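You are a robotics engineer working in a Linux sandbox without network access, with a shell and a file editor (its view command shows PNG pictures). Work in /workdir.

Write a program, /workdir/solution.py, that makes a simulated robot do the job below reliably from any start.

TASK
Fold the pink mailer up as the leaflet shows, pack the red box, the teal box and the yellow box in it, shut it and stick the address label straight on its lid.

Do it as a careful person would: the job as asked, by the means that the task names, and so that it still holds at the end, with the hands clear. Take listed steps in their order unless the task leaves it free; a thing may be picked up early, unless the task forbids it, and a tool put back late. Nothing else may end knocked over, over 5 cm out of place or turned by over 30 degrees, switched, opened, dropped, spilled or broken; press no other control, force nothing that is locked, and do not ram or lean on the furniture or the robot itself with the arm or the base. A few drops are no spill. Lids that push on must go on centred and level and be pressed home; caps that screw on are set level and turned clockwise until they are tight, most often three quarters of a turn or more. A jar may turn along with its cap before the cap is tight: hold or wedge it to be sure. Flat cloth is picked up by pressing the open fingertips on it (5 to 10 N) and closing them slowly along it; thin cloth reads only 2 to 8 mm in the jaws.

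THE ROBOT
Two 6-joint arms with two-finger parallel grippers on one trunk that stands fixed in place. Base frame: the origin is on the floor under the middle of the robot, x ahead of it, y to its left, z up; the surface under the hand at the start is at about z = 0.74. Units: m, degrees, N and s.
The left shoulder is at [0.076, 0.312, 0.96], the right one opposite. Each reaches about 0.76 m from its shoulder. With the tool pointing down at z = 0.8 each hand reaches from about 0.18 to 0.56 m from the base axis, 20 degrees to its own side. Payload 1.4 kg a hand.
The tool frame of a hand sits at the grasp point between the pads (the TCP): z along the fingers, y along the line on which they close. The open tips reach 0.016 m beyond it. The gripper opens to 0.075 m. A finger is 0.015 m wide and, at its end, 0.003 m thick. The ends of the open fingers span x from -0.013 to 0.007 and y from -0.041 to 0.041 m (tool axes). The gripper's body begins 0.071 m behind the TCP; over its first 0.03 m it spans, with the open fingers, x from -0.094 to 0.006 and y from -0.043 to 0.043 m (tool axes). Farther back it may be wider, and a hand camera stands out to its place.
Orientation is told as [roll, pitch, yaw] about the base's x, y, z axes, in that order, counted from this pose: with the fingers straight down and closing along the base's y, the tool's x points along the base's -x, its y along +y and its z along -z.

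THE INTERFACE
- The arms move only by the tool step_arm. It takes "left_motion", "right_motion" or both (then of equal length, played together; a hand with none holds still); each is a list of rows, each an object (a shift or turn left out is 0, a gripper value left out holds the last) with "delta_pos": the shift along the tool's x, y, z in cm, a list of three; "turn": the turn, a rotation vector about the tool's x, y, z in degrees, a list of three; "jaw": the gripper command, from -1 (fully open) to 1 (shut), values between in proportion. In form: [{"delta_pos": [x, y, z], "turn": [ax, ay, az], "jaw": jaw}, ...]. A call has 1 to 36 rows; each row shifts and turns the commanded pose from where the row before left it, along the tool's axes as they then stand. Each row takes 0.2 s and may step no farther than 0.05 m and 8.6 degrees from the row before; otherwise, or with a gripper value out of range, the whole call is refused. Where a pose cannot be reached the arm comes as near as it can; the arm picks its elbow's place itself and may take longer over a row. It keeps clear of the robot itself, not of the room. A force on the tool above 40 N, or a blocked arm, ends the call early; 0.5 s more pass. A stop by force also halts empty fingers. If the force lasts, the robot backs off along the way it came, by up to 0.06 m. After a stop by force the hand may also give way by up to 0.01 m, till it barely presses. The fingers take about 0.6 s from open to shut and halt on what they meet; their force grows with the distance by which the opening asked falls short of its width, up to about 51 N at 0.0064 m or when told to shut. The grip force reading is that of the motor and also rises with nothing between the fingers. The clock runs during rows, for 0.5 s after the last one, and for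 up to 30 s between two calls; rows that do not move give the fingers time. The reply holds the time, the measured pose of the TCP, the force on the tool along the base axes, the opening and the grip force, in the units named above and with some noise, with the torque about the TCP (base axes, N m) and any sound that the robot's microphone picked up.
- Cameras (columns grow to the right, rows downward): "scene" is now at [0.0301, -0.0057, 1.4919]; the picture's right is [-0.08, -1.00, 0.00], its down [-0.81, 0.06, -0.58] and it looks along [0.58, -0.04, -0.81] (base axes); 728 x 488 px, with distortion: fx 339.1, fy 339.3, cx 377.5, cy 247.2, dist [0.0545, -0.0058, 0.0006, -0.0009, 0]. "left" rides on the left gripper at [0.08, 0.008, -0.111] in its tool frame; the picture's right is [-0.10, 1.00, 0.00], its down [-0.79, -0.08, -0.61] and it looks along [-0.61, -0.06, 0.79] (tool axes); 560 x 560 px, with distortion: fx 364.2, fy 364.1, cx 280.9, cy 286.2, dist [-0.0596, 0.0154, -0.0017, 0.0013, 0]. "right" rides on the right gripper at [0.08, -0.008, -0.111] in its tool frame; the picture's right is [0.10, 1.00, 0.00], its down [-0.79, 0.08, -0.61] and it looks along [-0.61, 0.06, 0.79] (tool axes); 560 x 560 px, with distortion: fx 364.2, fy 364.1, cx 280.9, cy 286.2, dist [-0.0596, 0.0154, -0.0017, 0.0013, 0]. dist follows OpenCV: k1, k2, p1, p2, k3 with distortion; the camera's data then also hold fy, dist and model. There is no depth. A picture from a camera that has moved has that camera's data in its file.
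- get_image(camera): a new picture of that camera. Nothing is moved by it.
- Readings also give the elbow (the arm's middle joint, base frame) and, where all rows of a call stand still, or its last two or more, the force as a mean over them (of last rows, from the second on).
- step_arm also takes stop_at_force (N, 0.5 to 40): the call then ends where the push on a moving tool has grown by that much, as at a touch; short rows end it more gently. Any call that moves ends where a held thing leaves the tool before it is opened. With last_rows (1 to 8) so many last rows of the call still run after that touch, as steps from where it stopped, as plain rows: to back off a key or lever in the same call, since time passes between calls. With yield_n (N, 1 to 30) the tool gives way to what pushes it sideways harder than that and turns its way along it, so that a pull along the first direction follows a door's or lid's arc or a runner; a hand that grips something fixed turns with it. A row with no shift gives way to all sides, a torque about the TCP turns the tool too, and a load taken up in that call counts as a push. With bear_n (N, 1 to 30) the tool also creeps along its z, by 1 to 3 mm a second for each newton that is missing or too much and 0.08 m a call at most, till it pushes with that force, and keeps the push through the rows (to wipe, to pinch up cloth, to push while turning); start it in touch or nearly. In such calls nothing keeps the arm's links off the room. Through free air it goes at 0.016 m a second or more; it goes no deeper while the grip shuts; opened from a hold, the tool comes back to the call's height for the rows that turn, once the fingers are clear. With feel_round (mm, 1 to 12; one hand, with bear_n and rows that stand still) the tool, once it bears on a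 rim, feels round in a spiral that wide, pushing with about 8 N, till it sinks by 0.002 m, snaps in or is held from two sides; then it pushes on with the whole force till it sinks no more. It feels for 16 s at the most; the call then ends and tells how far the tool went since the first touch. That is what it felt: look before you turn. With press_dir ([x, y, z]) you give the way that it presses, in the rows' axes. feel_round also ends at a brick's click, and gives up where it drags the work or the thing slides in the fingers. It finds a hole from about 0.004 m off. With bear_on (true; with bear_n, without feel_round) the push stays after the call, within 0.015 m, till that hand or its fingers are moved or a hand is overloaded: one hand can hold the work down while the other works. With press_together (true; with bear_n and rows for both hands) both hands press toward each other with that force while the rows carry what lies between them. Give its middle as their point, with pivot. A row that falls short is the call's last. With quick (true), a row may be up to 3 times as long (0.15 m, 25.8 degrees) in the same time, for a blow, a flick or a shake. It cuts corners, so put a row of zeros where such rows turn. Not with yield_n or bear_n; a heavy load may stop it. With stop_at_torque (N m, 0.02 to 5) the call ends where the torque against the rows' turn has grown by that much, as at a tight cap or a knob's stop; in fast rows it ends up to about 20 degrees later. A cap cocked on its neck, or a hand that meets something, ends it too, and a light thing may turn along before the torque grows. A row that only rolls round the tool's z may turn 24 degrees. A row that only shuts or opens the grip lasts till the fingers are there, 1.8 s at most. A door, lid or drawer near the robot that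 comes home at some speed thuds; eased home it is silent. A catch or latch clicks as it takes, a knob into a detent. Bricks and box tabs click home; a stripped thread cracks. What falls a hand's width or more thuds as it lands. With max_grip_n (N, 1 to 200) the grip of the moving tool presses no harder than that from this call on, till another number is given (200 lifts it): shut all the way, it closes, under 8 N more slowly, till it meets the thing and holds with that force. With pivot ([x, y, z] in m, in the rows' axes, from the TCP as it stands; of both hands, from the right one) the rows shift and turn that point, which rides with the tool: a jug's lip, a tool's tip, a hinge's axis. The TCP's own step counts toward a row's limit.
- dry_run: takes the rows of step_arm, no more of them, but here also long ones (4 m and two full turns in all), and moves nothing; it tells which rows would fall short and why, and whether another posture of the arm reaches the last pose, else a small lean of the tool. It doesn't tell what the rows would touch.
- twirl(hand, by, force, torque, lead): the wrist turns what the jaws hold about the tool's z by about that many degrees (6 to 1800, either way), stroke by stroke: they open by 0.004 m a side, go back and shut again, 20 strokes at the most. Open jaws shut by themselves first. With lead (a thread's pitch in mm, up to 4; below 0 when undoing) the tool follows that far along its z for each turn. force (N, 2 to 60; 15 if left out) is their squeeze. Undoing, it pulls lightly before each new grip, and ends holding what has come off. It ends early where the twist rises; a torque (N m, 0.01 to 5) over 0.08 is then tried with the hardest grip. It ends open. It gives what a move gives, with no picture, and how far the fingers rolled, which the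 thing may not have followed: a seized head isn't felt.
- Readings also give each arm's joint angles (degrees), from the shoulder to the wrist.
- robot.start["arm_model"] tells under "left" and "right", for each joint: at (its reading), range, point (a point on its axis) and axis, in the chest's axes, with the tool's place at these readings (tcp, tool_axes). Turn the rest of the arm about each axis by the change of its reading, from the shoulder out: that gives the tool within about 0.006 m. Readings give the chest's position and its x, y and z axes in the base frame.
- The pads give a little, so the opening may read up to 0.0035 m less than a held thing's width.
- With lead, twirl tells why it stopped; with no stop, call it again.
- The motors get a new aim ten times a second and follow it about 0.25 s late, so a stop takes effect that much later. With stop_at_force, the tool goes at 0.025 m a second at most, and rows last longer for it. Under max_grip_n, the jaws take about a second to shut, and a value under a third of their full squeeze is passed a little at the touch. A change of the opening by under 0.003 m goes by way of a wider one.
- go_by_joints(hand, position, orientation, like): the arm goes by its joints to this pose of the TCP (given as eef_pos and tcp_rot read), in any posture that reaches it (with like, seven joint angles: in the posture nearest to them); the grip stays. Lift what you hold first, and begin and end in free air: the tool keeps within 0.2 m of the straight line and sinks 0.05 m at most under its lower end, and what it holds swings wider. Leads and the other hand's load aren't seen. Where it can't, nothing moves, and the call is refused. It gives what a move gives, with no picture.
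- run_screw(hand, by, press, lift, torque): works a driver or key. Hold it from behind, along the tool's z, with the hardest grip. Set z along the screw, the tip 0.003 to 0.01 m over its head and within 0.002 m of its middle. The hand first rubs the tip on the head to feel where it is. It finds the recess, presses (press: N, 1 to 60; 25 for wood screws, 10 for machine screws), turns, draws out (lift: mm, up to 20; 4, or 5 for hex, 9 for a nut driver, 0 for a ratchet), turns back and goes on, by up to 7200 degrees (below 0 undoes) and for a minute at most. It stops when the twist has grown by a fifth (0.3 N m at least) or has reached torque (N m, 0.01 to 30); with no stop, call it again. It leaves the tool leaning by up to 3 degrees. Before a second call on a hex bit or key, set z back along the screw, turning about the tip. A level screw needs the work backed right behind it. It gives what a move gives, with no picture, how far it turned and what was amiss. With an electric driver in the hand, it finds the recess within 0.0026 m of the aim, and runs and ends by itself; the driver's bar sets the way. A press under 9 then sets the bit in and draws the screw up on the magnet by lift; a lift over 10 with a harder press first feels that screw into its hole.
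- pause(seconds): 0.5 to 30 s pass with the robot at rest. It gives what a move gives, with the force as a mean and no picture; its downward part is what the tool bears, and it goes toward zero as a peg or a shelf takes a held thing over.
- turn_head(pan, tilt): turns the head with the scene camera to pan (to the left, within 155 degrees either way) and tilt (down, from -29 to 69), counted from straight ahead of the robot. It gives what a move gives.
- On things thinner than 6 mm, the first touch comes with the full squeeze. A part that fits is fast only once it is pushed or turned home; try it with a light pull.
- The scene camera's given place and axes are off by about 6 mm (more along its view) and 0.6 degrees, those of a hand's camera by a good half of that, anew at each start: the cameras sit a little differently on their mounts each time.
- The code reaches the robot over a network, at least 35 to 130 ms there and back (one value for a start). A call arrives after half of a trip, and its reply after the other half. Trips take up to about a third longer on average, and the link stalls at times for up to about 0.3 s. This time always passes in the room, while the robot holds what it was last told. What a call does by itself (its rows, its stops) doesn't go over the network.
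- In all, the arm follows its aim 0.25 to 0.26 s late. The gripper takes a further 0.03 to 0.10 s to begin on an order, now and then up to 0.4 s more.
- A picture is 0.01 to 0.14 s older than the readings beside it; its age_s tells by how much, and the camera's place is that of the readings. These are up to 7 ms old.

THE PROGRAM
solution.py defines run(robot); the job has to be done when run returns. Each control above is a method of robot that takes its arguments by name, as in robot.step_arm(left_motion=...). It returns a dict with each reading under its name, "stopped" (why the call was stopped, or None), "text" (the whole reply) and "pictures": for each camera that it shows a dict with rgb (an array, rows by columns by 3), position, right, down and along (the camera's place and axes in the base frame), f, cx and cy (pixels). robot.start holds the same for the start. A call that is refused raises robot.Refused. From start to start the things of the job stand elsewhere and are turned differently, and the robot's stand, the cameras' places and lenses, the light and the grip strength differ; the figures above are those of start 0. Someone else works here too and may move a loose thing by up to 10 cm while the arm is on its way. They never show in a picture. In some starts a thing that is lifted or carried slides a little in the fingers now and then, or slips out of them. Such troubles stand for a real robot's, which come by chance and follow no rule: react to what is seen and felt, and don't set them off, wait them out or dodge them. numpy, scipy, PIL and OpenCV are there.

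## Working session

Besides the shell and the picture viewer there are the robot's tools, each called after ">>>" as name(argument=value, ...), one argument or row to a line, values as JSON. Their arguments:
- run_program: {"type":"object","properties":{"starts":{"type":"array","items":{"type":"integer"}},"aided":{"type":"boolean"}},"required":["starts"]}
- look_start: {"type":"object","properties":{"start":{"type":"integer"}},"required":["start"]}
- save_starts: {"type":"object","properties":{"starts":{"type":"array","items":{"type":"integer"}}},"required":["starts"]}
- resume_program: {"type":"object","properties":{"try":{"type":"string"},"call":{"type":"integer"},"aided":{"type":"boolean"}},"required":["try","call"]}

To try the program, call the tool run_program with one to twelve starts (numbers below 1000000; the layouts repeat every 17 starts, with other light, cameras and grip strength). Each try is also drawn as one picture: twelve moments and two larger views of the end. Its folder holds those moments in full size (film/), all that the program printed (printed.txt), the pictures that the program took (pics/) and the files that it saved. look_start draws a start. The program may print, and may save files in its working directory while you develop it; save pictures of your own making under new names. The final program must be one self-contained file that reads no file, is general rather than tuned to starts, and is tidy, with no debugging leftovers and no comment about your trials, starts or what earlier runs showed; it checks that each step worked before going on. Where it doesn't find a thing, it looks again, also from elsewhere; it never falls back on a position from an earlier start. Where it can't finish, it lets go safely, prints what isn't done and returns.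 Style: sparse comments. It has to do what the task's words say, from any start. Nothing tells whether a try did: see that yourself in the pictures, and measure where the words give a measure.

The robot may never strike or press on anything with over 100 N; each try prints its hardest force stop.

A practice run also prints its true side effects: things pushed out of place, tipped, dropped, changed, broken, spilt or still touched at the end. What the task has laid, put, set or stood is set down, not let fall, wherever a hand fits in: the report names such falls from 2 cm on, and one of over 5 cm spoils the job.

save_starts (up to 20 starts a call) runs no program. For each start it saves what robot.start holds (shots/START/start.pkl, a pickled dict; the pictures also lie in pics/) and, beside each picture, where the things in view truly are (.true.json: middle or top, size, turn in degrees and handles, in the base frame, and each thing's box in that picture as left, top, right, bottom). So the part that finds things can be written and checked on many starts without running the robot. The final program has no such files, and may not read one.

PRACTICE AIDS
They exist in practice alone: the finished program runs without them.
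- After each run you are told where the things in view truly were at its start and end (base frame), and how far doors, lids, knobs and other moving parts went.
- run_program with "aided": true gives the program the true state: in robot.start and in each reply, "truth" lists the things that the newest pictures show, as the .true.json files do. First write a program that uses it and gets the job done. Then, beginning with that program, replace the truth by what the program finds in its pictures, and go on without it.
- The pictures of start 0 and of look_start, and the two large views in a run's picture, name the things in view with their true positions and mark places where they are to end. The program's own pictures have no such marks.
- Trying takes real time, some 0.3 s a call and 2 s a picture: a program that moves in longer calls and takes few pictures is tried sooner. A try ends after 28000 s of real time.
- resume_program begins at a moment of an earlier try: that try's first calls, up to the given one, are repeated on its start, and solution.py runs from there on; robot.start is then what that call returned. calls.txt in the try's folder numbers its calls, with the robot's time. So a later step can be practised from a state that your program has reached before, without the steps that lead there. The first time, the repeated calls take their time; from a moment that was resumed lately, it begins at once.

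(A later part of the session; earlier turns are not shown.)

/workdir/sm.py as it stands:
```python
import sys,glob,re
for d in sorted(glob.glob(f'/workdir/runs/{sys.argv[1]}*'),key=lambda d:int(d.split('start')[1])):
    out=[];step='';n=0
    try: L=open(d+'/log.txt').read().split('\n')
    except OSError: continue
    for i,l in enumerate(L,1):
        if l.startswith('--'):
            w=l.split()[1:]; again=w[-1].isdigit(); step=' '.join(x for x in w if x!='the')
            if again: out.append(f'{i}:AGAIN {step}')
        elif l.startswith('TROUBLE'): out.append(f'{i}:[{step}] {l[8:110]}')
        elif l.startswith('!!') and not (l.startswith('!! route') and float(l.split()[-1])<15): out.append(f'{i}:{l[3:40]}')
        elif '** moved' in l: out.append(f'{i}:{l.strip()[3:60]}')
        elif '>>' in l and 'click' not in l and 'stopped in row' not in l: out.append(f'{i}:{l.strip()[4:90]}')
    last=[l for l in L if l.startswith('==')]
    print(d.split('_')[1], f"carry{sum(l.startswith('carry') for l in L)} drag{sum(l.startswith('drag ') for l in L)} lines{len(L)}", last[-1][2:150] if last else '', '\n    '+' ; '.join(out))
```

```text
truly, at the start (base frame, m): pink mailer middle [0.344, -0.25, 0.741], turned -111.0 degrees; red box middle [0.528, 0.121, 0.759], turned -91.0 degrees; pink mailer inside top [0.348, -0.251, 0.742], turned -111.0 degrees; teal box middle [0.443, 0.123, 0.76], turned -91.0 degrees; yellow box middle [0.359, 0.125, 0.759], turned -91.0 degrees; address label middle [0.365, -0.507, 0.815], turned -121.0 degrees; pink mailer left front ear middle [0.305, -0.113, 0.741], turned to -0.0 degrees (shut 90.0, open 0.0); pink mailer front wall middle [0.263, -0.219, 0.741], turned to 0.0 degrees (shut 90.0, open 0.0); pink mailer right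 front ear middle [0.223, -0.325, 0.741], turned to -0.0 degrees (shut 90.0, open 0.0); pink mailer left inner wall middle [0.411, -0.074, 0.741], turned to 0.0 degrees (shut 90.0, open 0.0); pink mailer right outer wall middle [0.3, -0.364, 0.741], turned to -0.0 degrees (shut 90.0, open 0.0); pink mailer left wall top middle [0.4, -0.105, 0.741], turned to 0.0 degrees (shut 90.0, open 0.0); pink mailer right wall top middle [0.288, -0.395, 0.741], turned to 0.0 degrees (shut 90.0, open 0.0); pink mailer left outer wall middle [0.388, -0.136, 0.741], turned to -0.0 degrees (shut 90.0, open 0.0); pink mailer back wall middle [0.425, -0.281, 0.741], turned to -0.0 degrees (shut 90.0, open 0.0); purple gift board middle [0.443, 0.123, 0.745], turned -91.0 degrees
truly, at the end (base frame, m): address label middle [0.381, -0.056, 0.802], turned -10.0 degrees; label feeder middle [0.402, -0.529, 0.777], turned -121.0 degrees; purple gift board middle [0.443, 0.123, 0.745], turned -91.0 degrees; yellow polishing cloth middle [0.54, 0.327, 0.757], its own corners [[0.442, 0.349, 0.741], [0.482, 0.33, 0.742], [0.617, 0.282, 0.741], [0.603, 0.412, 0.741]], 27% lying open; pink mailer left wall top middle [0.268, -0.034, 0.803], turned to 87.2 degrees (shut 90.0, open 0.0); pink mailer back wall middle [0.366, 0.003, 0.772], turned to 91.2 degrees (shut 90.0, open 0.0); pink mailer left lid wing middle [0.274, -0.036, 0.778], turned to 90.4 degrees (shut 90.0, open 0.0); pink mailer left outer wall middle [0.266, -0.033, 0.772], turned to 89.6 degrees (shut 90.0, open 0.0); pink mailer lid middle [0.355, -0.051, 0.801], turned to 90.9 degrees (shut 90.0, open 0.0); pink mailer front wall middle [0.344, -0.107, 0.772], turned to 87.4 degrees (shut 90.0, open 0.0); pink mailer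 tuck flap middle [0.345, -0.105, 0.771], turned to 88.7 degrees (shut 90.0, open 0.0)
truly, parts that move: pink mailer left front ear turns from 90 (shut) to 0 (open) degrees: -0 at the start, -15.9 to 172 on the way, 89.5 at the end; pink mailer front wall turns from 90 (shut) to 0 (open) degrees: 0 at the start, 0 to 145.8 on the way, 87.4 at the end; pink mailer right front ear turns from 90 (shut) to 0 (open) degrees: -0 at the start, -15.9 to 172 on the way, 89.5 at the end; pink mailer left inner wall turns from 90 (shut) to 0 (open) degrees: 0 at the start, 0 to 103.5 on the way, 92.1 at the end; pink mailer right outer wall turns from 90 (shut) to 0 (open) degrees: -0 at the start, -0.1 to 90.4 on the way, 89.6 at the end; pink mailer left wall top turns from 90 (shut) to 0 (open) degrees: 0 at the start, -0.1 to 101.2 on the way, 87.2 at the end; pink mailer right wall top turns from 90 (shut) to 0 (open) degrees: 0 at the start, 0 to 103.9 on the way, 88.8 at the end; pink mailer left outer wall turns from 90 (shut) to 0 (open) degrees: -0 at the start, -0.2 to 90.5 on the way, 89.6 at the end
LEFT [] BW91 LWT87 LID91 TF89 t[28 -43 12]94/0? y[22 30 11]90/0? r[-26 2 11]3/0? a[0 -26 62]1/2

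start 60: the program ran to its end; ended at 1013 s after 609 calls; force stops 0; side effects: none; picture: runs/099_start60/film.png
truly, at the start (base frame, m): pink mailer middle [0.345, -0.153, 0.741], turned -106.0 degrees; red box middle [0.289, 0.187, 0.759], turned 160.0 degrees; pink mailer inside top [0.349, -0.154, 0.742], turned -106.0 degrees; teal box middle [0.318, 0.267, 0.76], turned 160.0 degrees; yellow box middle [0.347, 0.347, 0.759], turned 160.0 degrees; address label middle [0.392, -0.471, 0.815], turned -122.0 degrees; pink mailer back wall middle [0.429, -0.178, 0.741], turned to -0.0 degrees (shut 90.0, open 0.0); pink mailer front wall middle [0.262, -0.129, 0.741], turned to 0.0 degrees (shut 90.0, open 0.0); pink mailer right outer wall middle [0.311, -0.27, 0.741], turned to -0.0 degrees (shut 90.0, open 0.0); pink mailer right back ear middle [0.395, -0.286, 0.741], turned to 0.0 degrees (shut 90.0, open 0.0); purple gift board middle [0.318, 0.267, 0.745], turned 160.0 degrees; pink mailer left outer wall middle [0.38, -0.036, 0.741], turned to -0.0 degrees (shut 90.0, open 0.0); pink mailer left inner wall middle [0.398, 0.027, 0.741], turned to 0.0 degrees (shut 90.0, open 0.0); pink mailer right front ear middle [0.231, -0.238, 0.741], turned to -0.0 degrees (shut 90.0, open 0.0); pink mailer right wall top middle [0.302, -0.302, 0.741], turned to 0.0 degrees (shut 90.0, open 0.0); pink mailer left back ear middle [0.459, -0.069, 0.741], turned to 0.0 degrees (shut 90.0, open 0.0)
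truly, at the end (base frame, m): pink mailer middle [0.423, -0.078, 0.741], turned -90.0 degrees; red box middle [0.289, 0.187, 0.759], turned 160.0 degrees; pink mailer inside top [0.427, -0.078, 0.742], turned -90.0 degrees; teal box middle [0.318, 0.267, 0.76], turned 160.0 degrees; yellow box middle [0.347, 0.347, 0.759], turned 160.0 degrees; address label middle [0.392, -0.471, 0.815], turned -122.0 degrees; purple gift board middle [0.318, 0.267, 0.745], turned 160.0 degrees; label feeder middle [0.429, -0.494, 0.777], turned -122.0 degrees; pink mailer left inner wall middle [0.422, 0.111, 0.741], turned to 0.0 degrees (shut 90.0, open 0.0); yellow polishing cloth middle [0.54, 0.377, 0.757], its own corners [[0.442, 0.399, 0.741], [0.482, 0.38, 0.742], [0.617, 0.332, 0.741], [0.603, 0.462, 0.741]], 27% lying open; pink mailer right inner wall middle [0.424, -0.266, 0.742], turned to 0.1 degrees (shut 90.0, open 0.0); pink mailer right front ear middle [0.361, -0.191, 0.77], turned to -0.1 degrees (shut 90.0, open 0.0); pink mailer left front ear middle [0.36, 0.035, 0.77], turned to -0.2 degrees (shut 90.0, open 0.0); pink mailer left wall top middle [0.422, 0.078, 0.741], turned to 0.1 degrees (shut 90.0, open 0.0); pink mailer right wall top middle [0.424, -0.233, 0.741], turned to 0.1 degrees (shut 90.0, open 0.0); pink mailer left outer wall middle [0.423, 0.044, 0.741], turned to 0.2 degrees (shut 90.0, open 0.0)
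truly, parts that move: pink mailer back wall turns from 90 (shut) to 0 (open) degrees: -0 at the start, -0.2 to 168.5 on the way, 85.3 at the end; pink mailer front wall turns from 90 (shut) to 0 (open) degrees: 0 at the start, 0 to 144.6 on the way, 76.4 at the end; pink mailer right outer wall turns from 90 (shut) to 0 (open) degrees: -0 at the start, -0 to 1.9 on the way, 0.1 at the end; pink mailer right back ear turns from 90 (shut) to 0 (open) degrees: 0 at the start, -81.9 to 1.1 on the way, -34.3 at the end; pink mailer left outer wall turns from 90 (shut) to 0 (open) degrees: -0 at the start, -0.1 to 1.7 on the way, 0.2 at the end; pink mailer left inner wall turns from 90 (shut) to 0 (open) degrees: 0 at the start, -0.1 to 0.2 on the way, 0 at the end; pink mailer right front ear turns from 90 (shut) to 0 (open) degrees: -0 at the start, -12.5 to 0.2 on the way, -0.1 at the end; pink mailer right wall top turns from 90 (shut) to 0 (open) degrees: 0 at the start, -0.2 to 0.4 on the way, 0.1 at the end
LEFT ['fold the left ears in']

start 61: the program ran to its end; ended at 1276 s after 773 calls; force stops 0; side effects: none; picture: runs/099_start61/film.png
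truly, at the start (base frame, m): pink mailer middle [0.449, 0.056, 0.741], turned -52.0 degrees; red box middle [0.506, 0.323, 0.761], turned -109.0 degrees; pink mailer inside top [0.452, 0.059, 0.742], turned -52.0 degrees; teal box middle [0.425, 0.351, 0.761], turned -109.0 degrees; yellow box middle [0.345, 0.378, 0.76], turned -109.0 degrees; address label middle [0.462, -0.295, 0.815], turned -72.0 degrees; pink mailer left inner wall middle [0.333, 0.204, 0.741], turned to -0.0 degrees (shut 90.0, open 0.0); pink mailer left wall top middle [0.353, 0.178, 0.741], turned to -0.0 degrees (shut 90.0, open 0.0); pink mailer left outer wall middle [0.374, 0.152, 0.741], turned to -0.0 degrees (shut 90.0, open 0.0); pink mailer left back ear middle [0.446, 0.198, 0.741], turned to -0.0 degrees (shut 90.0, open 0.0); purple gift board middle [0.425, 0.351, 0.746], turned -109.0 degrees; pink mailer front wall middle [0.381, 0.003, 0.741], turned to 0.0 degrees (shut 90.0, open 0.0); pink mailer left front ear middle [0.312, 0.092, 0.741], turned to 0.0 degrees (shut 90.0, open 0.0); pink mailer left lid wing middle [0.52, 0.247, 0.741], turned to -0.1 degrees (shut 90.0, open 0.0); pink mailer right front ear middle [0.452, -0.085, 0.741], turned to 0.0 degrees (shut 90.0, open 0.0); pink mailer back wall middle [0.518, 0.11, 0.741], turned to 0.0 degrees (shut 90.0, open 0.0)
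truly, at the end (base frame, m): pink mailer middle [0.48, 0.071, 0.741], turned -50.0 degrees; red box middle [0.505, 0.321, 0.759], turned -109.0 degrees; pink mailer inside top [0.483, 0.073, 0.742], turned -50.0 degrees; teal box middle [0.425, 0.349, 0.76], turned -109.0 degrees; yellow box middle [0.345, 0.378, 0.759], turned -109.0 degrees; address label middle [0.462, -0.295, 0.815], turned -72.0 degrees; pink mailer left inner wall middle [0.358, 0.215, 0.742], turned to 0.2 degrees (shut 90.0, open 0.0); pink mailer left lid wing middle [0.468, 0.199, 0.858], turned to -0.8 degrees (shut 90.0, open 0.0); purple gift board middle [0.425, 0.349, 0.745], turned -109.0 degrees; pink mailer left wall top middle [0.379, 0.19, 0.741], turned to 0.1 degrees (shut 90.0, open 0.0); pink mailer left front ear middle [0.358, 0.116, 0.769], turned to -2.3 degrees (shut 90.0, open 0.0); pink mailer left outer wall middle [0.401, 0.164, 0.741], turned to 0.2 degrees (shut 90.0, open 0.0); pink mailer left back ear middle [0.463, 0.201, 0.769], turned to -29.1 degrees (shut 90.0, open 0.0); pink mailer tuck flap middle [0.547, 0.128, 0.938], turned to 0.3 degrees (shut 90.0, open 0.0); pink mailer lid middle [0.536, 0.118, 0.857], turned to -4.5 degrees (shut 90.0, open 0.0); label feeder middle [0.503, -0.282, 0.777], turned -72.0 degrees
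truly, parts that move: pink mailer left inner wall turns from 90 (shut) to 0 (open) degrees: -0 at the start, -0 to 0.6 on the way, 0.2 at the end; pink mailer left wall top turns from 90 (shut) to 0 (open) degrees: -0 at the start, -0 to 0.6 on the way, 0.1 at the end; pink mailer left outer wall turns from 90 (shut) to 0 (open) degrees: -0 at the start, -0.1 to 1.3 on the way, 0.2 at the end; pink mailer left back ear turns from 90 (shut) to 0 (open) degrees: -0 at the start, -78 to 1.4 on the way, -29.1 at the end; pink mailer front wall turns from 90 (shut) to 0 (open) degrees: 0 at the start, 0 to 146.2 on the way, 75.5 at the end; pink mailer left front ear turns from 90 (shut) to 0 (open) degrees: 0 at the start, -15.6 to 0.2 on the way, -2.3 at the end; pink mailer left lid wing turns from 90 (shut) to 0 (open) degrees: -0.1 at the start, -10.5 to 1.3 on the way, -0.8 at the end; pink mailer right front ear turns from 90 (shut) to 0 (open) degrees: 0 at the start, -15.6 to 0.7 on the way, -1.5 at the end
LEFT ['fold the left ears in'] LBE-29 LFE-2 LID-4

start 62: the program ran to its end; ended at 992 s after 655 calls; force stops 3, the hardest at 40 N; side effects: none; picture: runs/099_start62/film.png
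truly, at the start (base frame, m): pink mailer middle [0.423, 0.003, 0.741], turned -123.0 degrees; red box middle [0.363, 0.278, 0.759], turned 95.0 degrees; pink mailer inside top [0.426, 0.001, 0.742], turned -123.0 degrees; teal box middle [0.447, 0.285, 0.76], turned 95.0 degrees; yellow box middle [0.532, 0.292, 0.759], turned 95.0 degrees; address label middle [0.436, -0.399, 0.815], turned -88.0 degrees; pink mailer left front ear middle [0.414, 0.144, 0.741], turned to -0.0 degrees (shut 90.0, open 0.0); purple gift board middle [0.447, 0.285, 0.745], turned 95.0 degrees; pink mailer front wall middle [0.351, 0.051, 0.741], turned to 0.0 degrees (shut 90.0, open 0.0); pink mailer left outer wall middle [0.49, 0.105, 0.741], turned to -0.0 degrees (shut 90.0, open 0.0); pink mailer left wall top middle [0.508, 0.132, 0.741], turned to 0.0 degrees (shut 90.0, open 0.0); pink mailer left inner wall middle [0.527, 0.16, 0.741], turned to 0.0 degrees (shut 90.0, open 0.0); label feeder middle [0.479, -0.398, 0.777], turned -88.0 degrees; pink mailer right front ear middle [0.289, -0.045, 0.741], turned to -0.0 degrees (shut 90.0, open 0.0); pink mailer left back ear middle [0.557, 0.05, 0.741], turned to 0.0 degrees (shut 90.0, open 0.0); pink mailer back wall middle [0.496, -0.045, 0.741], turned to -0.0 degrees (shut 90.0, open 0.0)
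truly, at the end (base frame, m): address label middle [0.383, -0.018, 0.802], turned -10.0 degrees; purple gift board middle [0.447, 0.285, 0.745], turned 95.0 degrees; label feeder middle [0.479, -0.398, 0.777], turned -88.0 degrees; pink mailer left wall top middle [0.269, 0.003, 0.803], turned to 89.0 degrees (shut 90.0, open 0.0); pink mailer back wall middle [0.366, 0.042, 0.772], turned to 91.0 degrees (shut 90.0, open 0.0); pink mailer left lid wing middle [0.275, 0.002, 0.778], turned to 90.0 degrees (shut 90.0, open 0.0); pink mailer left outer wall middle [0.267, 0.003, 0.772], turned to 89.6 degrees (shut 90.0, open 0.0); pink mailer lid middle [0.356, -0.012, 0.801], turned to 91.1 degrees (shut 90.0, open 0.0)
truly, parts that move: pink mailer left front ear turns from 90 (shut) to 0 (open) degrees: -0 at the start, -27.7 to 172 on the way, 89.5 at the end; pink mailer front wall turns from 90 (shut) to 0 (open) degrees: 0 at the start, 0 to 150.3 on the way, 89.4 at the end; pink mailer left outer wall turns from 90 (shut) to 0 (open) degrees: -0 at the start, -0.2 to 90.4 on the way, 89.6 at the end; pink mailer left wall top turns from 90 (shut) to 0 (open) degrees: 0 at the start, -0.2 to 103.9 on the way, 89 at the end; pink mailer left inner wall turns from 90 (shut) to 0 (open) degrees: 0 at the start, 0 to 96.9 on the way, 90.3 at the end; pink mailer right front ear turns from 90 (shut) to 0 (open) degrees: -0 at the start, -27.7 to 172 on the way, 89.5 at the end; pink mailer left back ear turns from 90 (shut) to 0 (open) degrees: 0 at the start, -66 to 172 on the way, 89.5 at the end; pink mailer back wall turns from 90 (shut) to 0 (open) degrees: -0 at the start, -0.5 to 164.7 on the way, 91 at the end
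LEFT [] BW91 LID91 t[28 -39 12]-174/0? y[22 34 11]-178/0? r[-20 5 11]-179/0? a[-1 -28 62]0/2

start 63: the program ran to its end; ended at 1041 s after 682 calls; force stops 2, the hardest at 40 N; side effects: none; picture: runs/099_start63/film.png
truly, at the start (base frame, m): pink mailer middle [0.298, -0.154, 0.741], turned -75.0 degrees; red box middle [0.44, 0.131, 0.759], turned -105.0 degrees; pink mailer inside top [0.301, -0.153, 0.742], turned -75.0 degrees; teal box middle [0.358, 0.154, 0.76], turned -105.0 degrees; yellow box middle [0.276, 0.177, 0.759], turned -105.0 degrees; address label middle [0.309, -0.462, 0.815], turned -119.0 degrees; pink mailer right outer wall middle [0.33, -0.272, 0.741], turned to -0.0 degrees (shut 90.0, open 0.0); pink mailer right wall top middle [0.339, -0.304, 0.741], turned to 0.0 degrees (shut 90.0, open 0.0); pink mailer right front ear middle [0.245, -0.286, 0.741], turned to -0.0 degrees (shut 90.0, open 0.0); pink mailer right back ear middle [0.41, -0.241, 0.741], turned to 0.0 degrees (shut 90.0, open 0.0); pink mailer right inner wall middle [0.348, -0.336, 0.741], turned to 0.0 degrees (shut 90.0, open 0.0); pink mailer front wall middle [0.214, -0.177, 0.741], turned to 0.0 degrees (shut 90.0, open 0.0); pink mailer back wall middle [0.381, -0.131, 0.741], turned to -0.0 degrees (shut 90.0, open 0.0); yellow polishing cloth middle [0.49, 0.377, 0.757], its own corners [[0.392, 0.399, 0.741], [0.432, 0.38, 0.742], [0.567, 0.332, 0.741], [0.553, 0.462, 0.741]], 27% lying open; pink mailer right lid wing middle [0.494, -0.21, 0.741], turned to 0.0 degrees (shut 90.0, open 0.0); pink mailer lid middle [0.464, -0.108, 0.741], turned to -0.0 degrees (shut 90.0, open 0.0)
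truly, at the end (base frame, m): address label middle [0.374, -0.058, 0.802], turned -20.0 degrees; label feeder middle [0.346, -0.483, 0.777], turned -119.0 degrees; purple gift board middle [0.358, 0.154, 0.745], turned -105.0 degrees; yellow polishing cloth middle [0.49, 0.377, 0.757], its own corners [[0.392, 0.399, 0.741], [0.432, 0.38, 0.742], [0.567, 0.332, 0.741], [0.553, 0.462, 0.741]], 27% lying open; pink mailer left wall top middle [0.267, -0.019, 0.803], turned to 87.2 degrees (shut 90.0, open 0.0); pink mailer left outer wall middle [0.265, -0.019, 0.772], turned to 89.6 degrees (shut 90.0, open 0.0); pink mailer left lid wing middle [0.273, -0.022, 0.778], turned to 90.0 degrees (shut 90.0, open 0.0); teal display cloth middle [0.505, -0.685, 0.766], its own corners [[0.503, -0.673, 0.741], [0.583, -0.716, 0.741], [0.519, -0.709, 0.793], [0.398, -0.626, 0.741]], 19% lying open; pink mailer back wall middle [0.37, 0.001, 0.772], turned to 90.9 degrees (shut 90.0, open 0.0); pink mailer lid middle [0.35, -0.051, 0.801], turned to 91.3 degrees (shut 90.0, open 0.0); pink mailer front wall middle [0.33, -0.104, 0.772], turned to 89.1 degrees (shut 90.0, open 0.0); pink mailer tuck flap middle [0.33, -0.102, 0.771], turned to 88.3 degrees (shut 90.0, open 0.0)
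truly, parts that move: pink mailer right outer wall turns from 90 (shut) to 0 (open) degrees: -0 at the start, -0 to 90.4 on the way, 89.6 at the end; pink mailer right wall top turns from 90 (shut) to 0 (open) degrees: 0 at the start, -0.2 to 103.8 on the way, 88.5 at the end; pink mailer right front ear turns from 90 (shut) to 0 (open) degrees: -0 at the start, -11.7 to 172 on the way, 89.5 at the end; pink mailer right back ear turns from 90 (shut) to 0 (open) degrees: 0 at the start, -81.9 to 172 on the way, 89.5 at the end; pink mailer right inner wall turns from 90 (shut) to 0 (open) degrees: 0 at the start, 0 to 107.6 on the way, 90.8 at the end; pink mailer front wall turns from 90 (shut) to 0 (open) degrees: 0 at the start, 0 to 144.1 on the way, 89.1 at the end; pink mailer back wall turns from 90 (shut) to 0 (open) degrees: -0 at the start, -0.2 to 168.5 on the way, 90.9 at the end; pink mailer right lid wing turns from 90 (shut) to 0 (open) degrees: 0 at the start, -1.3 to 172 on the way, 89.9 at the end
LEFT [] BW91 LWT87 LID91 TF88 t[29 -41 12]88/0? y[26 31 11]92/0? r[-28 5 11]-177/0? a[2 -25 62]1/2

start 64: the program ran to its end; ended at 931 s after 614 calls; force stops 0; side effects: none; picture: runs/099_start64/film.png
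truly, at the start (base frame, m): pink mailer middle [0.332, -0.24, 0.741], turned -53.0 degrees; red box middle [0.301, 0.133, 0.759], turned 100.0 degrees; pink mailer inside top [0.335, -0.238, 0.742], turned -53.0 degrees; teal box middle [0.385, 0.148, 0.76], turned 100.0 degrees; yellow box middle [0.468, 0.164, 0.759], turned 100.0 degrees; address label middle [0.384, -0.503, 0.815], turned -126.0 degrees; pink mailer left inner wall middle [0.219, -0.089, 0.741], turned to 0.0 degrees (shut 90.0, open 0.0); pink mailer left back ear middle [0.332, -0.098, 0.741], turned to 0.0 degrees (shut 90.0, open 0.0); pink mailer left wall top middle [0.239, -0.116, 0.741], turned to 0.0 degrees (shut 90.0, open 0.0); pink mailer left lid wing middle [0.408, -0.051, 0.741], turned to 0.0 degrees (shut 90.0, open 0.0); pink mailer left outer wall middle [0.259, -0.142, 0.741], turned to -0.0 degrees (shut 90.0, open 0.0); pink mailer front wall middle [0.262, -0.292, 0.741], turned to 0.0 degrees (shut 90.0, open 0.0); pink mailer back wall middle [0.401, -0.188, 0.741], turned to -0.0 degrees (shut 90.0, open 0.0); purple gift board middle [0.385, 0.148, 0.745], turned 100.0 degrees; pink mailer left front ear middle [0.195, -0.201, 0.741], turned to -0.0 degrees (shut 90.0, open 0.0); pink mailer right outer wall middle [0.405, -0.338, 0.741], turned to -0.0 degrees (shut 90.0, open 0.0)
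truly, at the end (base frame, m): address label middle [0.379, -0.061, 0.802], turned -21.0 degrees; label feeder middle [0.419, -0.528, 0.777], turned -126.0 degrees; purple gift board middle [0.385, 0.148, 0.745], turned 100.0 degrees; yellow polishing cloth middle [0.54, 0.327, 0.757], its own corners [[0.442, 0.349, 0.741], [0.482, 0.33, 0.742], [0.617, 0.282, 0.741], [0.603, 0.412, 0.741]], 27% lying open; pink mailer left wall top middle [0.272, -0.021, 0.803], turned to 88.9 degrees (shut 90.0, open 0.0); pink mailer left outer wall middle [0.27, -0.021, 0.772], turned to 89.6 degrees (shut 90.0, open 0.0); pink mailer left lid wing middle [0.278, -0.024, 0.778], turned to 90.8 degrees (shut 90.0, open 0.0); pink mailer back wall middle [0.375, -0.002, 0.772], turned to 90.5 degrees (shut 90.0, open 0.0); pink mailer lid middle [0.355, -0.053, 0.801], turned to 91.6 degrees (shut 90.0, open 0.0)
truly, parts that move: pink mailer left inner wall turns from 90 (shut) to 0 (open) degrees: 0 at the start, -0.1 to 99.5 on the way, 90.4 at the end; pink mailer left back ear turns from 90 (shut) to 0 (open) degrees: 0 at the start, -75.1 to 172 on the way, 89.5 at the end; pink mailer left wall top turns from 90 (shut) to 0 (open) degrees: 0 at the start, -0.1 to 100.4 on the way, 88.9 at the end; pink mailer left lid wing turns from 90 (shut) to 0 (open) degrees: 0 at the start, 0 to 172.1 on the way, 90.8 at the end; pink mailer left outer wall turns from 90 (shut) to 0 (open) degrees: -0 at the start, -0.1 to 90.4 on the way, 89.6 at the end; pink mailer front wall turns from 90 (shut) to 0 (open) degrees: 0 at the start, 0 to 143.4 on the way, 89.9 at the end; pink mailer back wall turns from 90 (shut) to 0 (open) degrees: -0 at the start, -0.2 to 167.1 on the way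, 90.5 at the end; pink mailer left front ear turns from 90 (shut) to 0 (open) degrees: -0 at the start, -8.9 to 172 on the way, 89.5 at the end
LEFT [] BW90 LID92 t[27 -41 12]178/0? y[29 29 11]179/0? r[-25 6 11]-179/0? a[1 -25 62]0/2

start 65: the program ran to its end; ended at 933 s after 588 calls; force stops 0; side effects: none; picture: runs/099_start65/film.png
truly, at the start (base frame, m): pink mailer middle [0.376, -0.178, 0.741], turned -88.0 degrees; red box middle [0.366, 0.179, 0.759], turned -167.0 degrees; pink mailer inside top [0.38, -0.178, 0.742], turned -88.0 degrees; teal box middle [0.347, 0.261, 0.76], turned -167.0 degrees; yellow box middle [0.327, 0.344, 0.759], turned -167.0 degrees; address label middle [0.404, -0.51, 0.815], turned -96.0 degrees; pink mailer front wall middle [0.289, -0.182, 0.741], turned to 0.0 degrees (shut 90.0, open 0.0); pink mailer back wall middle [0.463, -0.174, 0.741], turned to -0.0 degrees (shut 90.0, open 0.0); pink mailer left outer wall middle [0.37, -0.056, 0.741], turned to -0.0 degrees (shut 90.0, open 0.0); pink mailer left front ear middle [0.286, -0.069, 0.741], turned to -0.0 degrees (shut 90.0, open 0.0); pink mailer right outer wall middle [0.381, -0.3, 0.741], turned to -0.0 degrees (shut 90.0, open 0.0); pink mailer right front ear middle [0.295, -0.295, 0.741], turned to -0.0 degrees (shut 90.0, open 0.0); pink mailer left inner wall middle [0.368, 0.01, 0.741], turned to 0.0 degrees (shut 90.0, open 0.0); pink mailer left wall top middle [0.369, -0.023, 0.741], turned to 0.0 degrees (shut 90.0, open 0.0); pink mailer left back ear middle [0.456, -0.061, 0.741], turned to 0.0 degrees (shut 90.0, open 0.0); pink mailer right back ear middle [0.466, -0.288, 0.741], turned to 0.0 degrees (shut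 90.0, open 0.0)
truly, at the end (base frame, m): address label middle [0.391, -0.046, 0.802], turned -20.0 degrees; purple gift board middle [0.347, 0.261, 0.745], turned -167.0 degrees; label feeder middle [0.447, -0.515, 0.777], turned -96.0 degrees; pink mailer left wall top middle [0.285, -0.01, 0.803], turned to 88.7 degrees (shut 90.0, open 0.0); pink mailer left outer wall middle [0.283, -0.009, 0.772], turned to 89.6 degrees (shut 90.0, open 0.0); pink mailer left lid wing middle [0.291, -0.013, 0.778], turned to 90.9 degrees (shut 90.0, open 0.0); pink mailer back wall middle [0.388, 0.011, 0.772], turned to 91.2 degrees (shut 90.0, open 0.0); yellow polishing cloth middle [0.59, 0.377, 0.757], its own corners [[0.492, 0.399, 0.741], [0.532, 0.38, 0.742], [0.667, 0.332, 0.741], [0.653, 0.462, 0.741]], 27% lying open; pink mailer lid middle [0.369, -0.041, 0.801], turned to 90.9 degrees (shut 90.0, open 0.0)
truly, parts that move: pink mailer front wall turns from 90 (shut) to 0 (open) degrees: 0 at the start, 0 to 141 on the way, 88.6 at the end; pink mailer back wall turns from 90 (shut) to 0 (open) degrees: -0 at the start, -0.3 to 168.5 on the way, 91.2 at the end; pink mailer left outer wall turns from 90 (shut) to 0 (open) degrees: -0 at the start, -0 to 90.4 on the way, 89.6 at the end; pink mailer left front ear turns from 90 (shut) to 0 (open) degrees: -0 at the start, -4.8 to 172 on the way, 89.5 at the end; pink mailer right outer wall turns from 90 (shut) to 0 (open) degrees: -0 at the start, -0.1 to 90.4 on the way, 89.6 at the end; pink mailer right front ear turns from 90 (shut) to 0 (open) degrees: -0 at the start, -4.8 to 172 on the way, 89.5 at the end; pink mailer left inner wall turns from 90 (shut) to 0 (open) degrees: 0 at the start, 0 to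 111 on the way, 90.6 at the end; pink mailer left wall top turns from 90 (shut) to 0 (open) degrees: 0 at the start, -0.1 to 103.5 on the way, 88.7 at the end
LEFT [] BW91 LID91 t[26 -37 12]-3/0? y[32 34 11]1/0? r[-25 11 11]-179/0? a[3 -22 62]0/2

start 66: the program ran to its end; ended at 897 s after 592 calls; force stops 0; side effects: none; picture: runs/099_start66/film.png
truly, at the start (base frame, m): pink mailer middle [0.394, -0.113, 0.741], turned -92.0 degrees; red box middle [0.677, 0.189, 0.759], turned -104.0 degrees; pink mailer inside top [0.398, -0.113, 0.742], turned -92.0 degrees; teal box middle [0.595, 0.209, 0.76], turned -104.0 degrees; yellow box middle [0.512, 0.229, 0.759], turned -104.0 degrees; address label middle [0.43, -0.518, 0.815], turned -83.0 degrees; pink mailer left inner wall middle [0.402, 0.075, 0.741], turned to 0.0 degrees (shut 90.0, open 0.0); pink mailer left wall top middle [0.401, 0.042, 0.741], turned to 0.0 degrees (shut 90.0, open 0.0); pink mailer left front ear middle [0.314, 0.003, 0.741], turned to -0.0 degrees (shut 90.0, open 0.0); pink mailer left outer wall middle [0.399, 0.009, 0.741], turned to -0.0 degrees (shut 90.0, open 0.0); pink mailer right front ear middle [0.305, -0.223, 0.741], turned to -0.0 degrees (shut 90.0, open 0.0); pink mailer front wall middle [0.308, -0.11, 0.741], turned to 0.0 degrees (shut 90.0, open 0.0); pink mailer right outer wall middle [0.39, -0.235, 0.741], turned to -0.0 degrees (shut 90.0, open 0.0); pink mailer right wall top middle [0.388, -0.268, 0.741], turned to 0.0 degrees (shut 90.0, open 0.0); pink mailer left back ear middle [0.484, -0.004, 0.741], turned to 0.0 degrees (shut 90.0, open 0.0); pink mailer right inner wall middle [0.387, -0.301, 0.741], turned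 to 0.0 degrees (shut 90.0, open 0.0)
truly, at the end (base frame, m): address label middle [0.381, -0.06, 0.802], turned -9.0 degrees; label feeder middle [0.472, -0.513, 0.777], turned -83.0 degrees; pink mailer back wall middle [0.365, -0.002, 0.772], turned to 91.2 degrees (shut 90.0, open 0.0); pink mailer left wall top middle [0.268, -0.041, 0.803], turned to 88.2 degrees (shut 90.0, open 0.0); yellow polishing cloth middle [0.59, 0.377, 0.757], its own corners [[0.492, 0.399, 0.741], [0.532, 0.38, 0.742], [0.667, 0.332, 0.741], [0.653, 0.462, 0.741]], 27% lying open; pink mailer left lid wing middle [0.274, -0.043, 0.778], turned to 90.5 degrees (shut 90.0, open 0.0); pink mailer left outer wall middle [0.266, -0.041, 0.772], turned to 89.6 degrees (shut 90.0, open 0.0); pink mailer front wall middle [0.346, -0.112, 0.772], turned to 89.0 degrees (shut 90.0, open 0.0); pink mailer lid middle [0.356, -0.056, 0.801], turned to 90.9 degrees (shut 90.0, open 0.0); pink mailer tuck flap middle [0.346, -0.11, 0.771], turned to 88.7 degrees (shut 90.0, open 0.0); purple gift board middle [0.595, 0.208, 0.745], turned -104.0 degrees
truly, parts that move: pink mailer left inner wall turns from 90 (shut) to 0 (open) degrees: 0 at the start, 0 to 107.7 on the way, 91.1 at the end; pink mailer left wall top turns from 90 (shut) to 0 (open) degrees: 0 at the start, -0.3 to 103.8 on the way, 88.2 at the end; pink mailer left front ear turns from 90 (shut) to 0 (open) degrees: -0 at the start, -11 to 172 on the way, 89.5 at the end; pink mailer left outer wall turns from 90 (shut) to 0 (open) degrees: -0 at the start, -0.4 to 90.4 on the way, 89.6 at the end; pink mailer right front ear turns from 90 (shut) to 0 (open) degrees: -0 at the start, -11 to 172 on the way, 89.5 at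 the end; pink mailer front wall turns from 90 (shut) to 0 (open) degrees: 0 at the start, 0 to 144 on the way, 89 at the end; pink mailer right outer wall turns from 90 (shut) to 0 (open) degrees: -0 at the start, -0.1 to 90.4 on the way, 89.6 at the end; pink mailer right wall top turns from 90 (shut) to 0 (open) degrees: 0 at the start, -0.2 to 103.9 on the way, 88.7 at the end
LEFT [] BW91 LID91 TF89 t[29 -44 12]-1/0? y[31 25 11]-2/0? r[-23 9 11]179/0? a[0 -25 62]0/2

start 67: the program ran to its end; ended at 959 s after 636 calls; force stops 0; side effects: none; picture: runs/099_start67/film.png
truly, at the start (base frame, m): pink mailer middle [0.419, -0.205, 0.741], turned 12.0 degrees; red box middle [0.402, 0.182, 0.759], turned 94.0 degrees; pink mailer inside top [0.418, -0.201, 0.742], turned 12.0 degrees; teal box middle [0.487, 0.187, 0.76], turned 94.0 degrees; yellow box middle [0.572, 0.193, 0.759], turned 94.0 degrees; address label middle [0.387, -0.444, 0.815], turned -104.0 degrees; pink mailer left back ear middle [0.29, -0.145, 0.741], turned to 0.0 degrees (shut 90.0, open 0.0); pink mailer left outer wall middle [0.3, -0.231, 0.741], turned to -0.0 degrees (shut 90.0, open 0.0); pink mailer left wall top middle [0.267, -0.238, 0.741], turned to 0.0 degrees (shut 90.0, open 0.0); pink mailer left lid wing middle [0.279, -0.057, 0.741], turned to 0.0 degrees (shut 90.0, open 0.0); pink mailer left inner wall middle [0.235, -0.245, 0.741], turned to 0.0 degrees (shut 90.0, open 0.0); pink mailer back wall middle [0.4, -0.12, 0.741], turned to -0.0 degrees (shut 90.0, open 0.0); yellow polishing cloth middle [0.49, 0.377, 0.757], its own corners [[0.392, 0.399, 0.741], [0.432, 0.38, 0.742], [0.567, 0.332, 0.741], [0.553, 0.462, 0.741]],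 27% lying open; pink mailer lid middle [0.382, -0.036, 0.741], turned to 0.0 degrees (shut 90.0, open 0.0); pink mailer left front ear middle [0.326, -0.312, 0.741], turned to -0.0 degrees (shut 90.0, open 0.0); pink mailer front wall middle [0.437, -0.29, 0.741], turned to 0.0 degrees (shut 90.0, open 0.0)
truly, at the end (base frame, m): address label middle [0.373, -0.065, 0.802], turned -11.0 degrees; label feeder middle [0.428, -0.455, 0.777], turned -104.0 degrees; yellow polishing cloth middle [0.49, 0.377, 0.757], its own corners [[0.392, 0.399, 0.741], [0.432, 0.38, 0.742], [0.567, 0.332, 0.741], [0.553, 0.462, 0.741]], 27% lying open; purple gift board middle [0.487, 0.185, 0.745], turned 94.0 degrees; pink mailer back wall middle [0.36, -0.009, 0.772], turned to 90.8 degrees (shut 90.0, open 0.0); pink mailer left wall top middle [0.262, -0.046, 0.803], turned to 89.2 degrees (shut 90.0, open 0.0); teal display cloth middle [0.505, -0.685, 0.766], its own corners [[0.503, -0.673, 0.741], [0.583, -0.716, 0.741], [0.519, -0.709, 0.793], [0.398, -0.626, 0.741]], 19% lying open; pink mailer left lid wing middle [0.268, -0.047, 0.778], turned to 90.0 degrees (shut 90.0, open 0.0); pink mailer left outer wall middle [0.259, -0.046, 0.772], turned to 89.6 degrees (shut 90.0, open 0.0); pink mailer lid middle [0.349, -0.063, 0.801], turned to 91.4 degrees (shut 90.0, open 0.0); pink mailer front wall middle [0.338, -0.118, 0.772], turned to 89.6 degrees (shut 90.0, open 0.0); pink mailer tuck flap middle [0.338, -0.116, 0.771], turned to 88.2 degrees (shut 90.0, open 0.0)
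truly, parts that move: pink mailer left back ear turns from 90 (shut) to 0 (open) degrees: 0 at the start, -66.2 to 172 on the way, 89.5 at the end; pink mailer left outer wall turns from 90 (shut) to 0 (open) degrees: -0 at the start, -0.3 to 90.4 on the way, 89.6 at the end; pink mailer left wall top turns from 90 (shut) to 0 (open) degrees: 0 at the start, -0.1 to 103.2 on the way, 89.2 at the end; pink mailer left lid wing turns from 90 (shut) to 0 (open) degrees: 0 at the start, 0 to 172 on the way, 90 at the end; pink mailer left inner wall turns from 90 (shut) to 0 (open) degrees: 0 at the start, -0.1 to 97.7 on the way, 90.1 at the end; pink mailer back wall turns from 90 (shut) to 0 (open) degrees: -0 at the start, -0.2 to 162.9 on the way, 90.8 at the end; pink mailer lid turns from 90 (shut) to 0 (open) degrees: 0 at the start, -43.9 to 92.5 on the way, 91.4 at the end; pink mailer left front ear turns from 90 (shut) to 0 (open) degrees: -0 at the start, -14.5 to 172 on the way, 89.5 at the end
LEFT [] BW91 LID91 TF88 t[29 -41 12]-180/0? y[31 27 11]-180/0? r[-23 6 11]-180/0? a[3 -24 62]1/2
```

```bash
cd /workdir && python3 sm.py 099 | cut -c1-900
```

```text
start51 carry9 drag2 lines461  stick the label on: call 604 t 890.3 view 122 M392,-9,78 BW91 LID91 t[28 -41 12]-3/0? y[32 26 11]-1/0? r[-23 3 11]0/0? a[-1 -25 62]1/2 
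    165:route right 25 2 [1 16] 0.51 0.51 65. ; 291:moved red box [-86 -1 0] ; 294:AGAIN pack red box 1
start54 carry13 drag3 lines569  stick the label on: call 721 t 1092.0 view 141 M346,-70,76 BW91 TF89 t[28 -41 12]-178/0? y[32 30 11]179/0? r[-22 4 11]179/0? a[2 -29 62]-1/2 
    178:AGAIN fold left ears in 1 ; 196:AGAIN fold left ears in 2 ; 227:route right 25 1 [0 17] -3.35 -3.35 6 ; 446:room left -3 None ; 486:AGAIN shut lid 1 ; 519:moved purple gift board [1 5 0]
start57 carry8 drag3 lines466  stick the label on: call 607 t 936.7 view 123 M335,-43,81 BW91 LID91 TF88 t[29 -41 12]-178/0? y[31 30 11]179/0? r[-21 8 11]177/0? a[2 -25 62]1/2 
    117:room right -3 None ; 169:route right 24 3 [0 18] -3.92 -3.92 6 ; 289:moved yellow box [-84 6 0] ; 292:AGAIN pack yellow box 1
start58 carry10 drag2 lines500  stick the label on: call 647 t 1043.4 view 129 M356,-50,79 BW91 LWT87 LID91 TF89 t[28 -43 12]94/0? y[22 30 11]90/0? r[-26 2 11]3/0? a[0 -26 62]1/2 
    90:AGAIN fold back wall 1 ; 174:AGAIN fold left ears in 1 ; 196:route right 25 1 [0 17] 7 7 65.94 12. ; 421:route left 22 2 [1 18] 127.05 9.99 11
start60 carry37 drag1 lines487  fold the left ears in (not yet): call 609 t 1011.9 view 129 M423,-78,0   
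    41:AGAIN raise front wall 1 ; 215:[fold left ears in] the mailer could not be brought within reach M479,-90,21  ; 218:AGAIN fold left ears in 1 ; 282:[fold left ears in 1] the mailer could not be brought within reach M477,-94,21  ; 285:AGAIN fold left ears in 2 ; 349:[fold left ears in 2] the mailer could not be brought within reach M478,-96,20  ; 352:AGAIN fold left ears in 3 ; 416:[fold left ears in 3] the mailer could not be brought within reach M478,-95,21  ; 419:AGAIN fold left ears in 4 ; 483:[fold left ears in 4] the mailer could not be brought within reach M423,-78,0  ; 486:[fold left ears in 4] hopeless given up M423,-78,0 
start61 carry53 drag0 lines628  fold the left ears in (not yet): call 773 t 1274.3 view 161 M480,71,40 LBE-29 LFE-2 LID-4  
    17:AGAIN draw mailer clear 1 ; 23:AGAIN draw mailer clear 2 ; 29:AGAIN draw mailer clear 3 ; 174:[fold back wall] the mailer could not be brought within reach M455,-71,73 TF17 ; 177:AGAIN fold back wall 1 ; 354:[fold left ears in] the mailer could not be brought within reach M342,56,30 BW85 LBE-30 LFE-3 LID-4 ; 357:AGAIN fold left ears in 1 ; 421:[fold left ears in 1] the mailer could not be brought within reach M480,70,40 LBE-29 LFE-3 LID-4 ; 424:AGAIN fold left ears in 2 ; 490:[fold left ears in 2] the mailer could not be brought within reach M472,83,40 FW76 LBE-29 LFE-3 LID-4 ; 493:AGAIN fold left ears in 3 ; 557:[fold left ears in 3] the mailer could not be brought within reach M481,70,40 LBE-31 LFE-3 LID-5 ; 560:AGAIN fold left ears in 4 ; 624:[fold left ears in 4] the mailer could not be brought within reach M480,71,40 LBE-29 LFE-2 LID-4 ; 627:[fold left ears in 4] hopeless giv
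start62 carry11 drag1 lines505  stick the label on: call 655 t 991.8 view 128 M356,-11,80 BW91 LID91 t[28 -39 12]-174/0? y[22 34 11]-178/0? r[-20 5 11]-179/0? a[-1 -28 62]0/2 
    118:route right 19 1 [1 18] -0.69 -0.69 6 ; 188:AGAIN fold left ears in 1 ; 216:route right 24 1 [1 16] 3.09 3.09 65. ; 320:moved yellow box [0 -4 0] ; 419:room left -1 None
start63 carry12 drag3 lines511  stick the label on: call 682 t 1040.5 view 134 M350,-50,69 BW91 LWT87 LID91 TF88 t[29 -41 12]88/0? y[26 31 11]92/0? r[-28 5 11]-177/0? a[2 -25 62]1 
    56:AGAIN raise front wall 1 ; 184:AGAIN fold left ears in 1 ; 215:route right 25 1 [0 17] 6.7 6.7 65.9  ; 431:route left 12 3 [0 17] 0.33 0.33 10.1
start64 carry10 drag1 lines465  stick the label on: call 614 t 931.0 view 122 M355,-53,69 BW90 LID92 t[27 -41 12]178/0? y[29 29 11]179/0? r[-25 6 11]-179/0? a[1 -25 62]0/2 
    164:route right 24 1 [1 16] 1 1 65.9 13.1 ; 385:route left 12 3 [0 16] 6.46 6.46 10.9
start65 carry9 drag1 lines449  stick the label on: call 588 t 933.0 view 119 M368,-40,70 BW91 LID91 t[26 -37 12]-3/0? y[32 34 11]1/0? r[-25 11 11]-179/0? a[3 -22 62]0/2 
    322:moved red box [-71 -171 -8] ; 323:moved yellow box [26 -314 -8]
start66 carry8 drag2 lines455  stick the label on: call 592 t 896.5 view 119 M356,-55,81 BW91 LID91 TF89 t[29 -44 12]-1/0? y[31 25 11]-2/0? r[-23 9 11]179/0? a[0 -25 62]0/2 
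    163:room right -9 None ; 292:moved red box [-140 28 0] ; 295:AGAIN pack red box 1 ; 373:route left 22 2 [1 18] 127.05 9.89 10 ; 374:room left 0 None
start67 carry12 drag2 lines490  stick the label on: call 636 t 958.8 view 125 M349,-62,78 BW91 LID91 TF88 t[29 -41 12]-180/0? y[31 27 11]-180/0? r[-23 6 11]-180/0? a[3 -24 62]1/2 
    141:room right -5 None ; 199:route right 24 1 [1 16] 3.71 3.71 65. ; 408:route left 22 2 [1 18] 127.05 9.99 11
```

```bash
cd /workdir && for s in 60 61; do echo == $s; awk '/^== crease the front wall: /{p=1} p' runs/099_start$s/log.txt | grep -v "^led" | head -32 | cut -c1-170; done
```

```text
== 60
== crease the front wall: call 216 t 327.9 view 54 M398,-266,-36 LID-7 RBE-42 TF4 
-- fold the left ears in 
goal [425 -209 6] -99 -0.15 60
carry right -1 (-58, -45, 32, (-90, 0, 0)) 25
   peek 55 r [-0.2 1.6 -0.1] e [0 -0.1 -0.2 -0.2 -0.1 0] 122 0.98 | M398,-266,-36
clamp    r c [-59 46 32] d [1 0 0] w 1.3 F [-1 -1 0] | M396,-261,-36 BW90 LBE-42 LID-8
   look 56 s [4.7 -25.7 -35] LBE-41 LFE-1 RBE-45 RFE-2 B91 F5 F79 LID-11 339 0.97 | M430,-235,-29 
goal [477 -91 20] -99 -0.26 5.6
carry right -1 (-58, -45, 32, (-90, 0, 0)) 25
   peek 57 r [0.3 2.4 0] e [0 -0.1 -0.5 -0.1 -0.2 0] 121 0.99 | M430,-235,-29
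clamp    r c [-59 47 32] d [1 1 0] w 1.3 F [0 -1 1] | M430,-230,-28/1 BW87 LBE-42 LID-7
   look 58 s [-0.2 -0.4 -0.1] LBE-41 LFE-1 RBE-39 RFE-2 B90 F5 F79 LID-12 365 0.99 | M477,-91,20 
goal [477 -91 20] -0.25 -0.26 36.79
carry right -1 (-58, -45, 32, (-90, 0, 0)) 25
   peek 59 r [-1.7 1.6 -0.2] e [0.1 -0.1 -0.1 0.1 -0.2 0] 120 0.97 | M477,-91,20
clamp    r c [-59 47 32] d [2 1 3] w 1.3 F [-1 0 0] | M475,-89,21/1 BW87 LBE-42 LID-8
   look 60 s [-1.8 -3.2 0.3] LBE-41 LFE-1 RBE-40 RFE3 B92 F5 F79 LID-12 341 0.93 | M475,-94,20 
goal [477 -91 20] -0.92 -0.26 36.79
carry right -1 (-58, -45, 32, (-90, 0, 0)) 25
   peek 61 r [-1.4 2.3 -0.2] e [0.1 -0.1 0.2 0 -0.2 0] 118 0.96 | M475,-94,20
clamp    r c [-58 48 32] d [2 1 1] w 1.3 F [-1 0 0] | M474,-91,21/1 BW87 LBE-42 LID-8
   look 62 s [0.5 -2.2 0.2] LBE-41 LFE-1 RBE-41 RFE2 B91 F5 F79 LID-12 352 0.97 | M478,-93,20 
goal [477 -91 20] -0.65 -0.26 36.79
carry right -1 (-58, -45, 32, (-90, 0, 0)) 25
   peek 63 r [-1.5 1.2 -0.2] e [0.1 0 0.1 0.1 -0.2 0] 121 0.97 | M478,-93,20
clamp    r c [-59 47 32] d [0 0 2] w 1.3 F [-2 0 0] | M474,-92,21 BW86 LBE-42 LID-8
   look 64 s [-1.6 -1.2 0] LBE-40 LFE-1 RBE-41 RFE1 B101 F4 F79 LID-7 277 0.78 | M476,-92,20 
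goal [477 -91 20] -0.46 -0.26 36.79
carry right -1 (-58, -45, 32, (-90, 0, 0)) 25
   peek 65 r [-1.4 1.2 -0.2] e [0.1 0 0.3 0 -0.3 0] 110 0.89 | M476,-92,20
clamp    r c [-59 47 32] d [3 0 1] w 1.3 F [-1 0 1] | M475,-90,21/1 BW86 LBE-42 LID-8
   look 66 s [-1.9 -2.1 0.2] LBE-40 LFE-1 RBE-36 RFE0 B102 F4 F79 LID-7 277 0.77 | M475,-93,20 
== 61
== crease the front wall: call 376 t 609.2 view 84 M425,36,100 BW86 LBE-36 LID-4 
-- fold the left ears in 
goal [305 9 20] -55.87 -0.41 -0.4
carry left -1 (-58, -45, 32, (90, 0, 0)) 25
   peek 85 l [-2.8 -2 0.1] e [0.1 0.1 -1.8 0 0.3 0] 81 0.91 | M425,36,100
clamp    l c [-60 48 34] d [1 3 -3] w 1 F [-1 -1 0] | M424,35,100/1 BW84 LBE-36 LFE-3 LID-4 RFE-3
   look 86 s [3.5 -6.6 -0.2] LBE-32 LFE-6 RBE-89 RFE-3 B100 F3 F75 LID-9 324 0.72 | M309,-5,20 
goal [305 9 20] -0.66 -0.41 -0.4
carry left 1 (-58, -45, 32, (-90, 0, 0)) 25
   peek 87 l [0.3 -2.3 0.4] e [0 0.1 -0.2 0.2 -0.2 0] 97 0.84 | M309,-5,20
clamp    l c [-58 -48 32] d [-1 0 2] w 1.3 F [-1 2 0] | M308,-8,20 BW84 LFE-3 LID-4 RBE-37 RFE-3
   look 88 s [1.1 -3 -0.2] LBE-30 LFE-5 RBE-89 RFE4 B100 F3 F75 LID-10 299 0.71 | M306,0,20 
goal [305 9 20] -0.43 -0.41 -0.4
carry left 1 (-58, -45, 32, (-90, 0, 0)) 25
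   peek 89 l [0.7 -1.3 0] e [0 0.1 0.3 0.2 -0.2 0] 93 0.84 | M306,0,20
clamp    l c [-58 -47 32] d [-1 0 0] w 1 F [0 1 -1] | M305,0,20 BW84 LFE-3 LID-4 RBE-37 RFE-3
   look 90 s [-2.1 2 -0.2] LBE-29 LFE-5 RBE-89 RFE-3 B99 F3 F75 LID-10 302 0.7 | M303,5,20 
goal [305 9 20] -0.09 -0.41 -2.24
carry left 1 (-58, -45, 32, (-90, 0, 0)) 25
   peek 91 l [0.3 -1.3 0.1] e [0 0.1 0.4 0.2 -0.2 0] 94 0.84 | M303,5,20
clamp    l c [-58 -46 32] d [-2 -2 2] w 1.3 F [0 1 -1] | M301,3,20 BW85 LFE-3 LID-4 RBE-38 RFE-3
   look 92 s [-1.7 3.7 -0.1] LBE-28 LFE-4 RBE-89 RFE-2 B100 F3 F75 LID-10 306 0.67 | M303,7,20 
goal [342 60 30] -26.95 -0.73 -1.97
carry left 1 (-58, -45, 32, (-90, 0, 0)) 25
   peek 93 l [0.2 0 0.2] e [0 0 0.4 0.2 -0.2 0] 94 0.84 | M303,7,20
clamp    l c [-58 -45 32] d [0 0 1] w 1.3 F [0 1 1] | M304,6,20 BW84 LFE-3 LID-4 RBE-38 RFE-3
   look 94 s [-1.3 -1.9 -0.2] LBE-29 LFE-2 RBE-89 RFE-1 B100 F3 F71 LID-9 357 0.79 | M342,54,30 
goal [342 60 30] -0.92 -0.73 24
carry left 1 (-58, -45, 32, (-90, 0, 0)) 25
   peek 95 l [1.6 -0.1 0.2] e [-0.1 0 0.4 0.2 -0.1 0] 97 0.84 | M342,54,30
clamp    l c [-56 -46 32] d [0 0 1] w 1 F [0 1 0] | M344,51,30/1 BW85 LFE-3 LID-4 RBE-38 RFE-3
   look 96 s [-1 -2.3 -0.1] LBE-29 LFE-2 RBE-89 RFE-0 B101 F3 F71 LID-9 360 0.78 | M342,53,30 
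```

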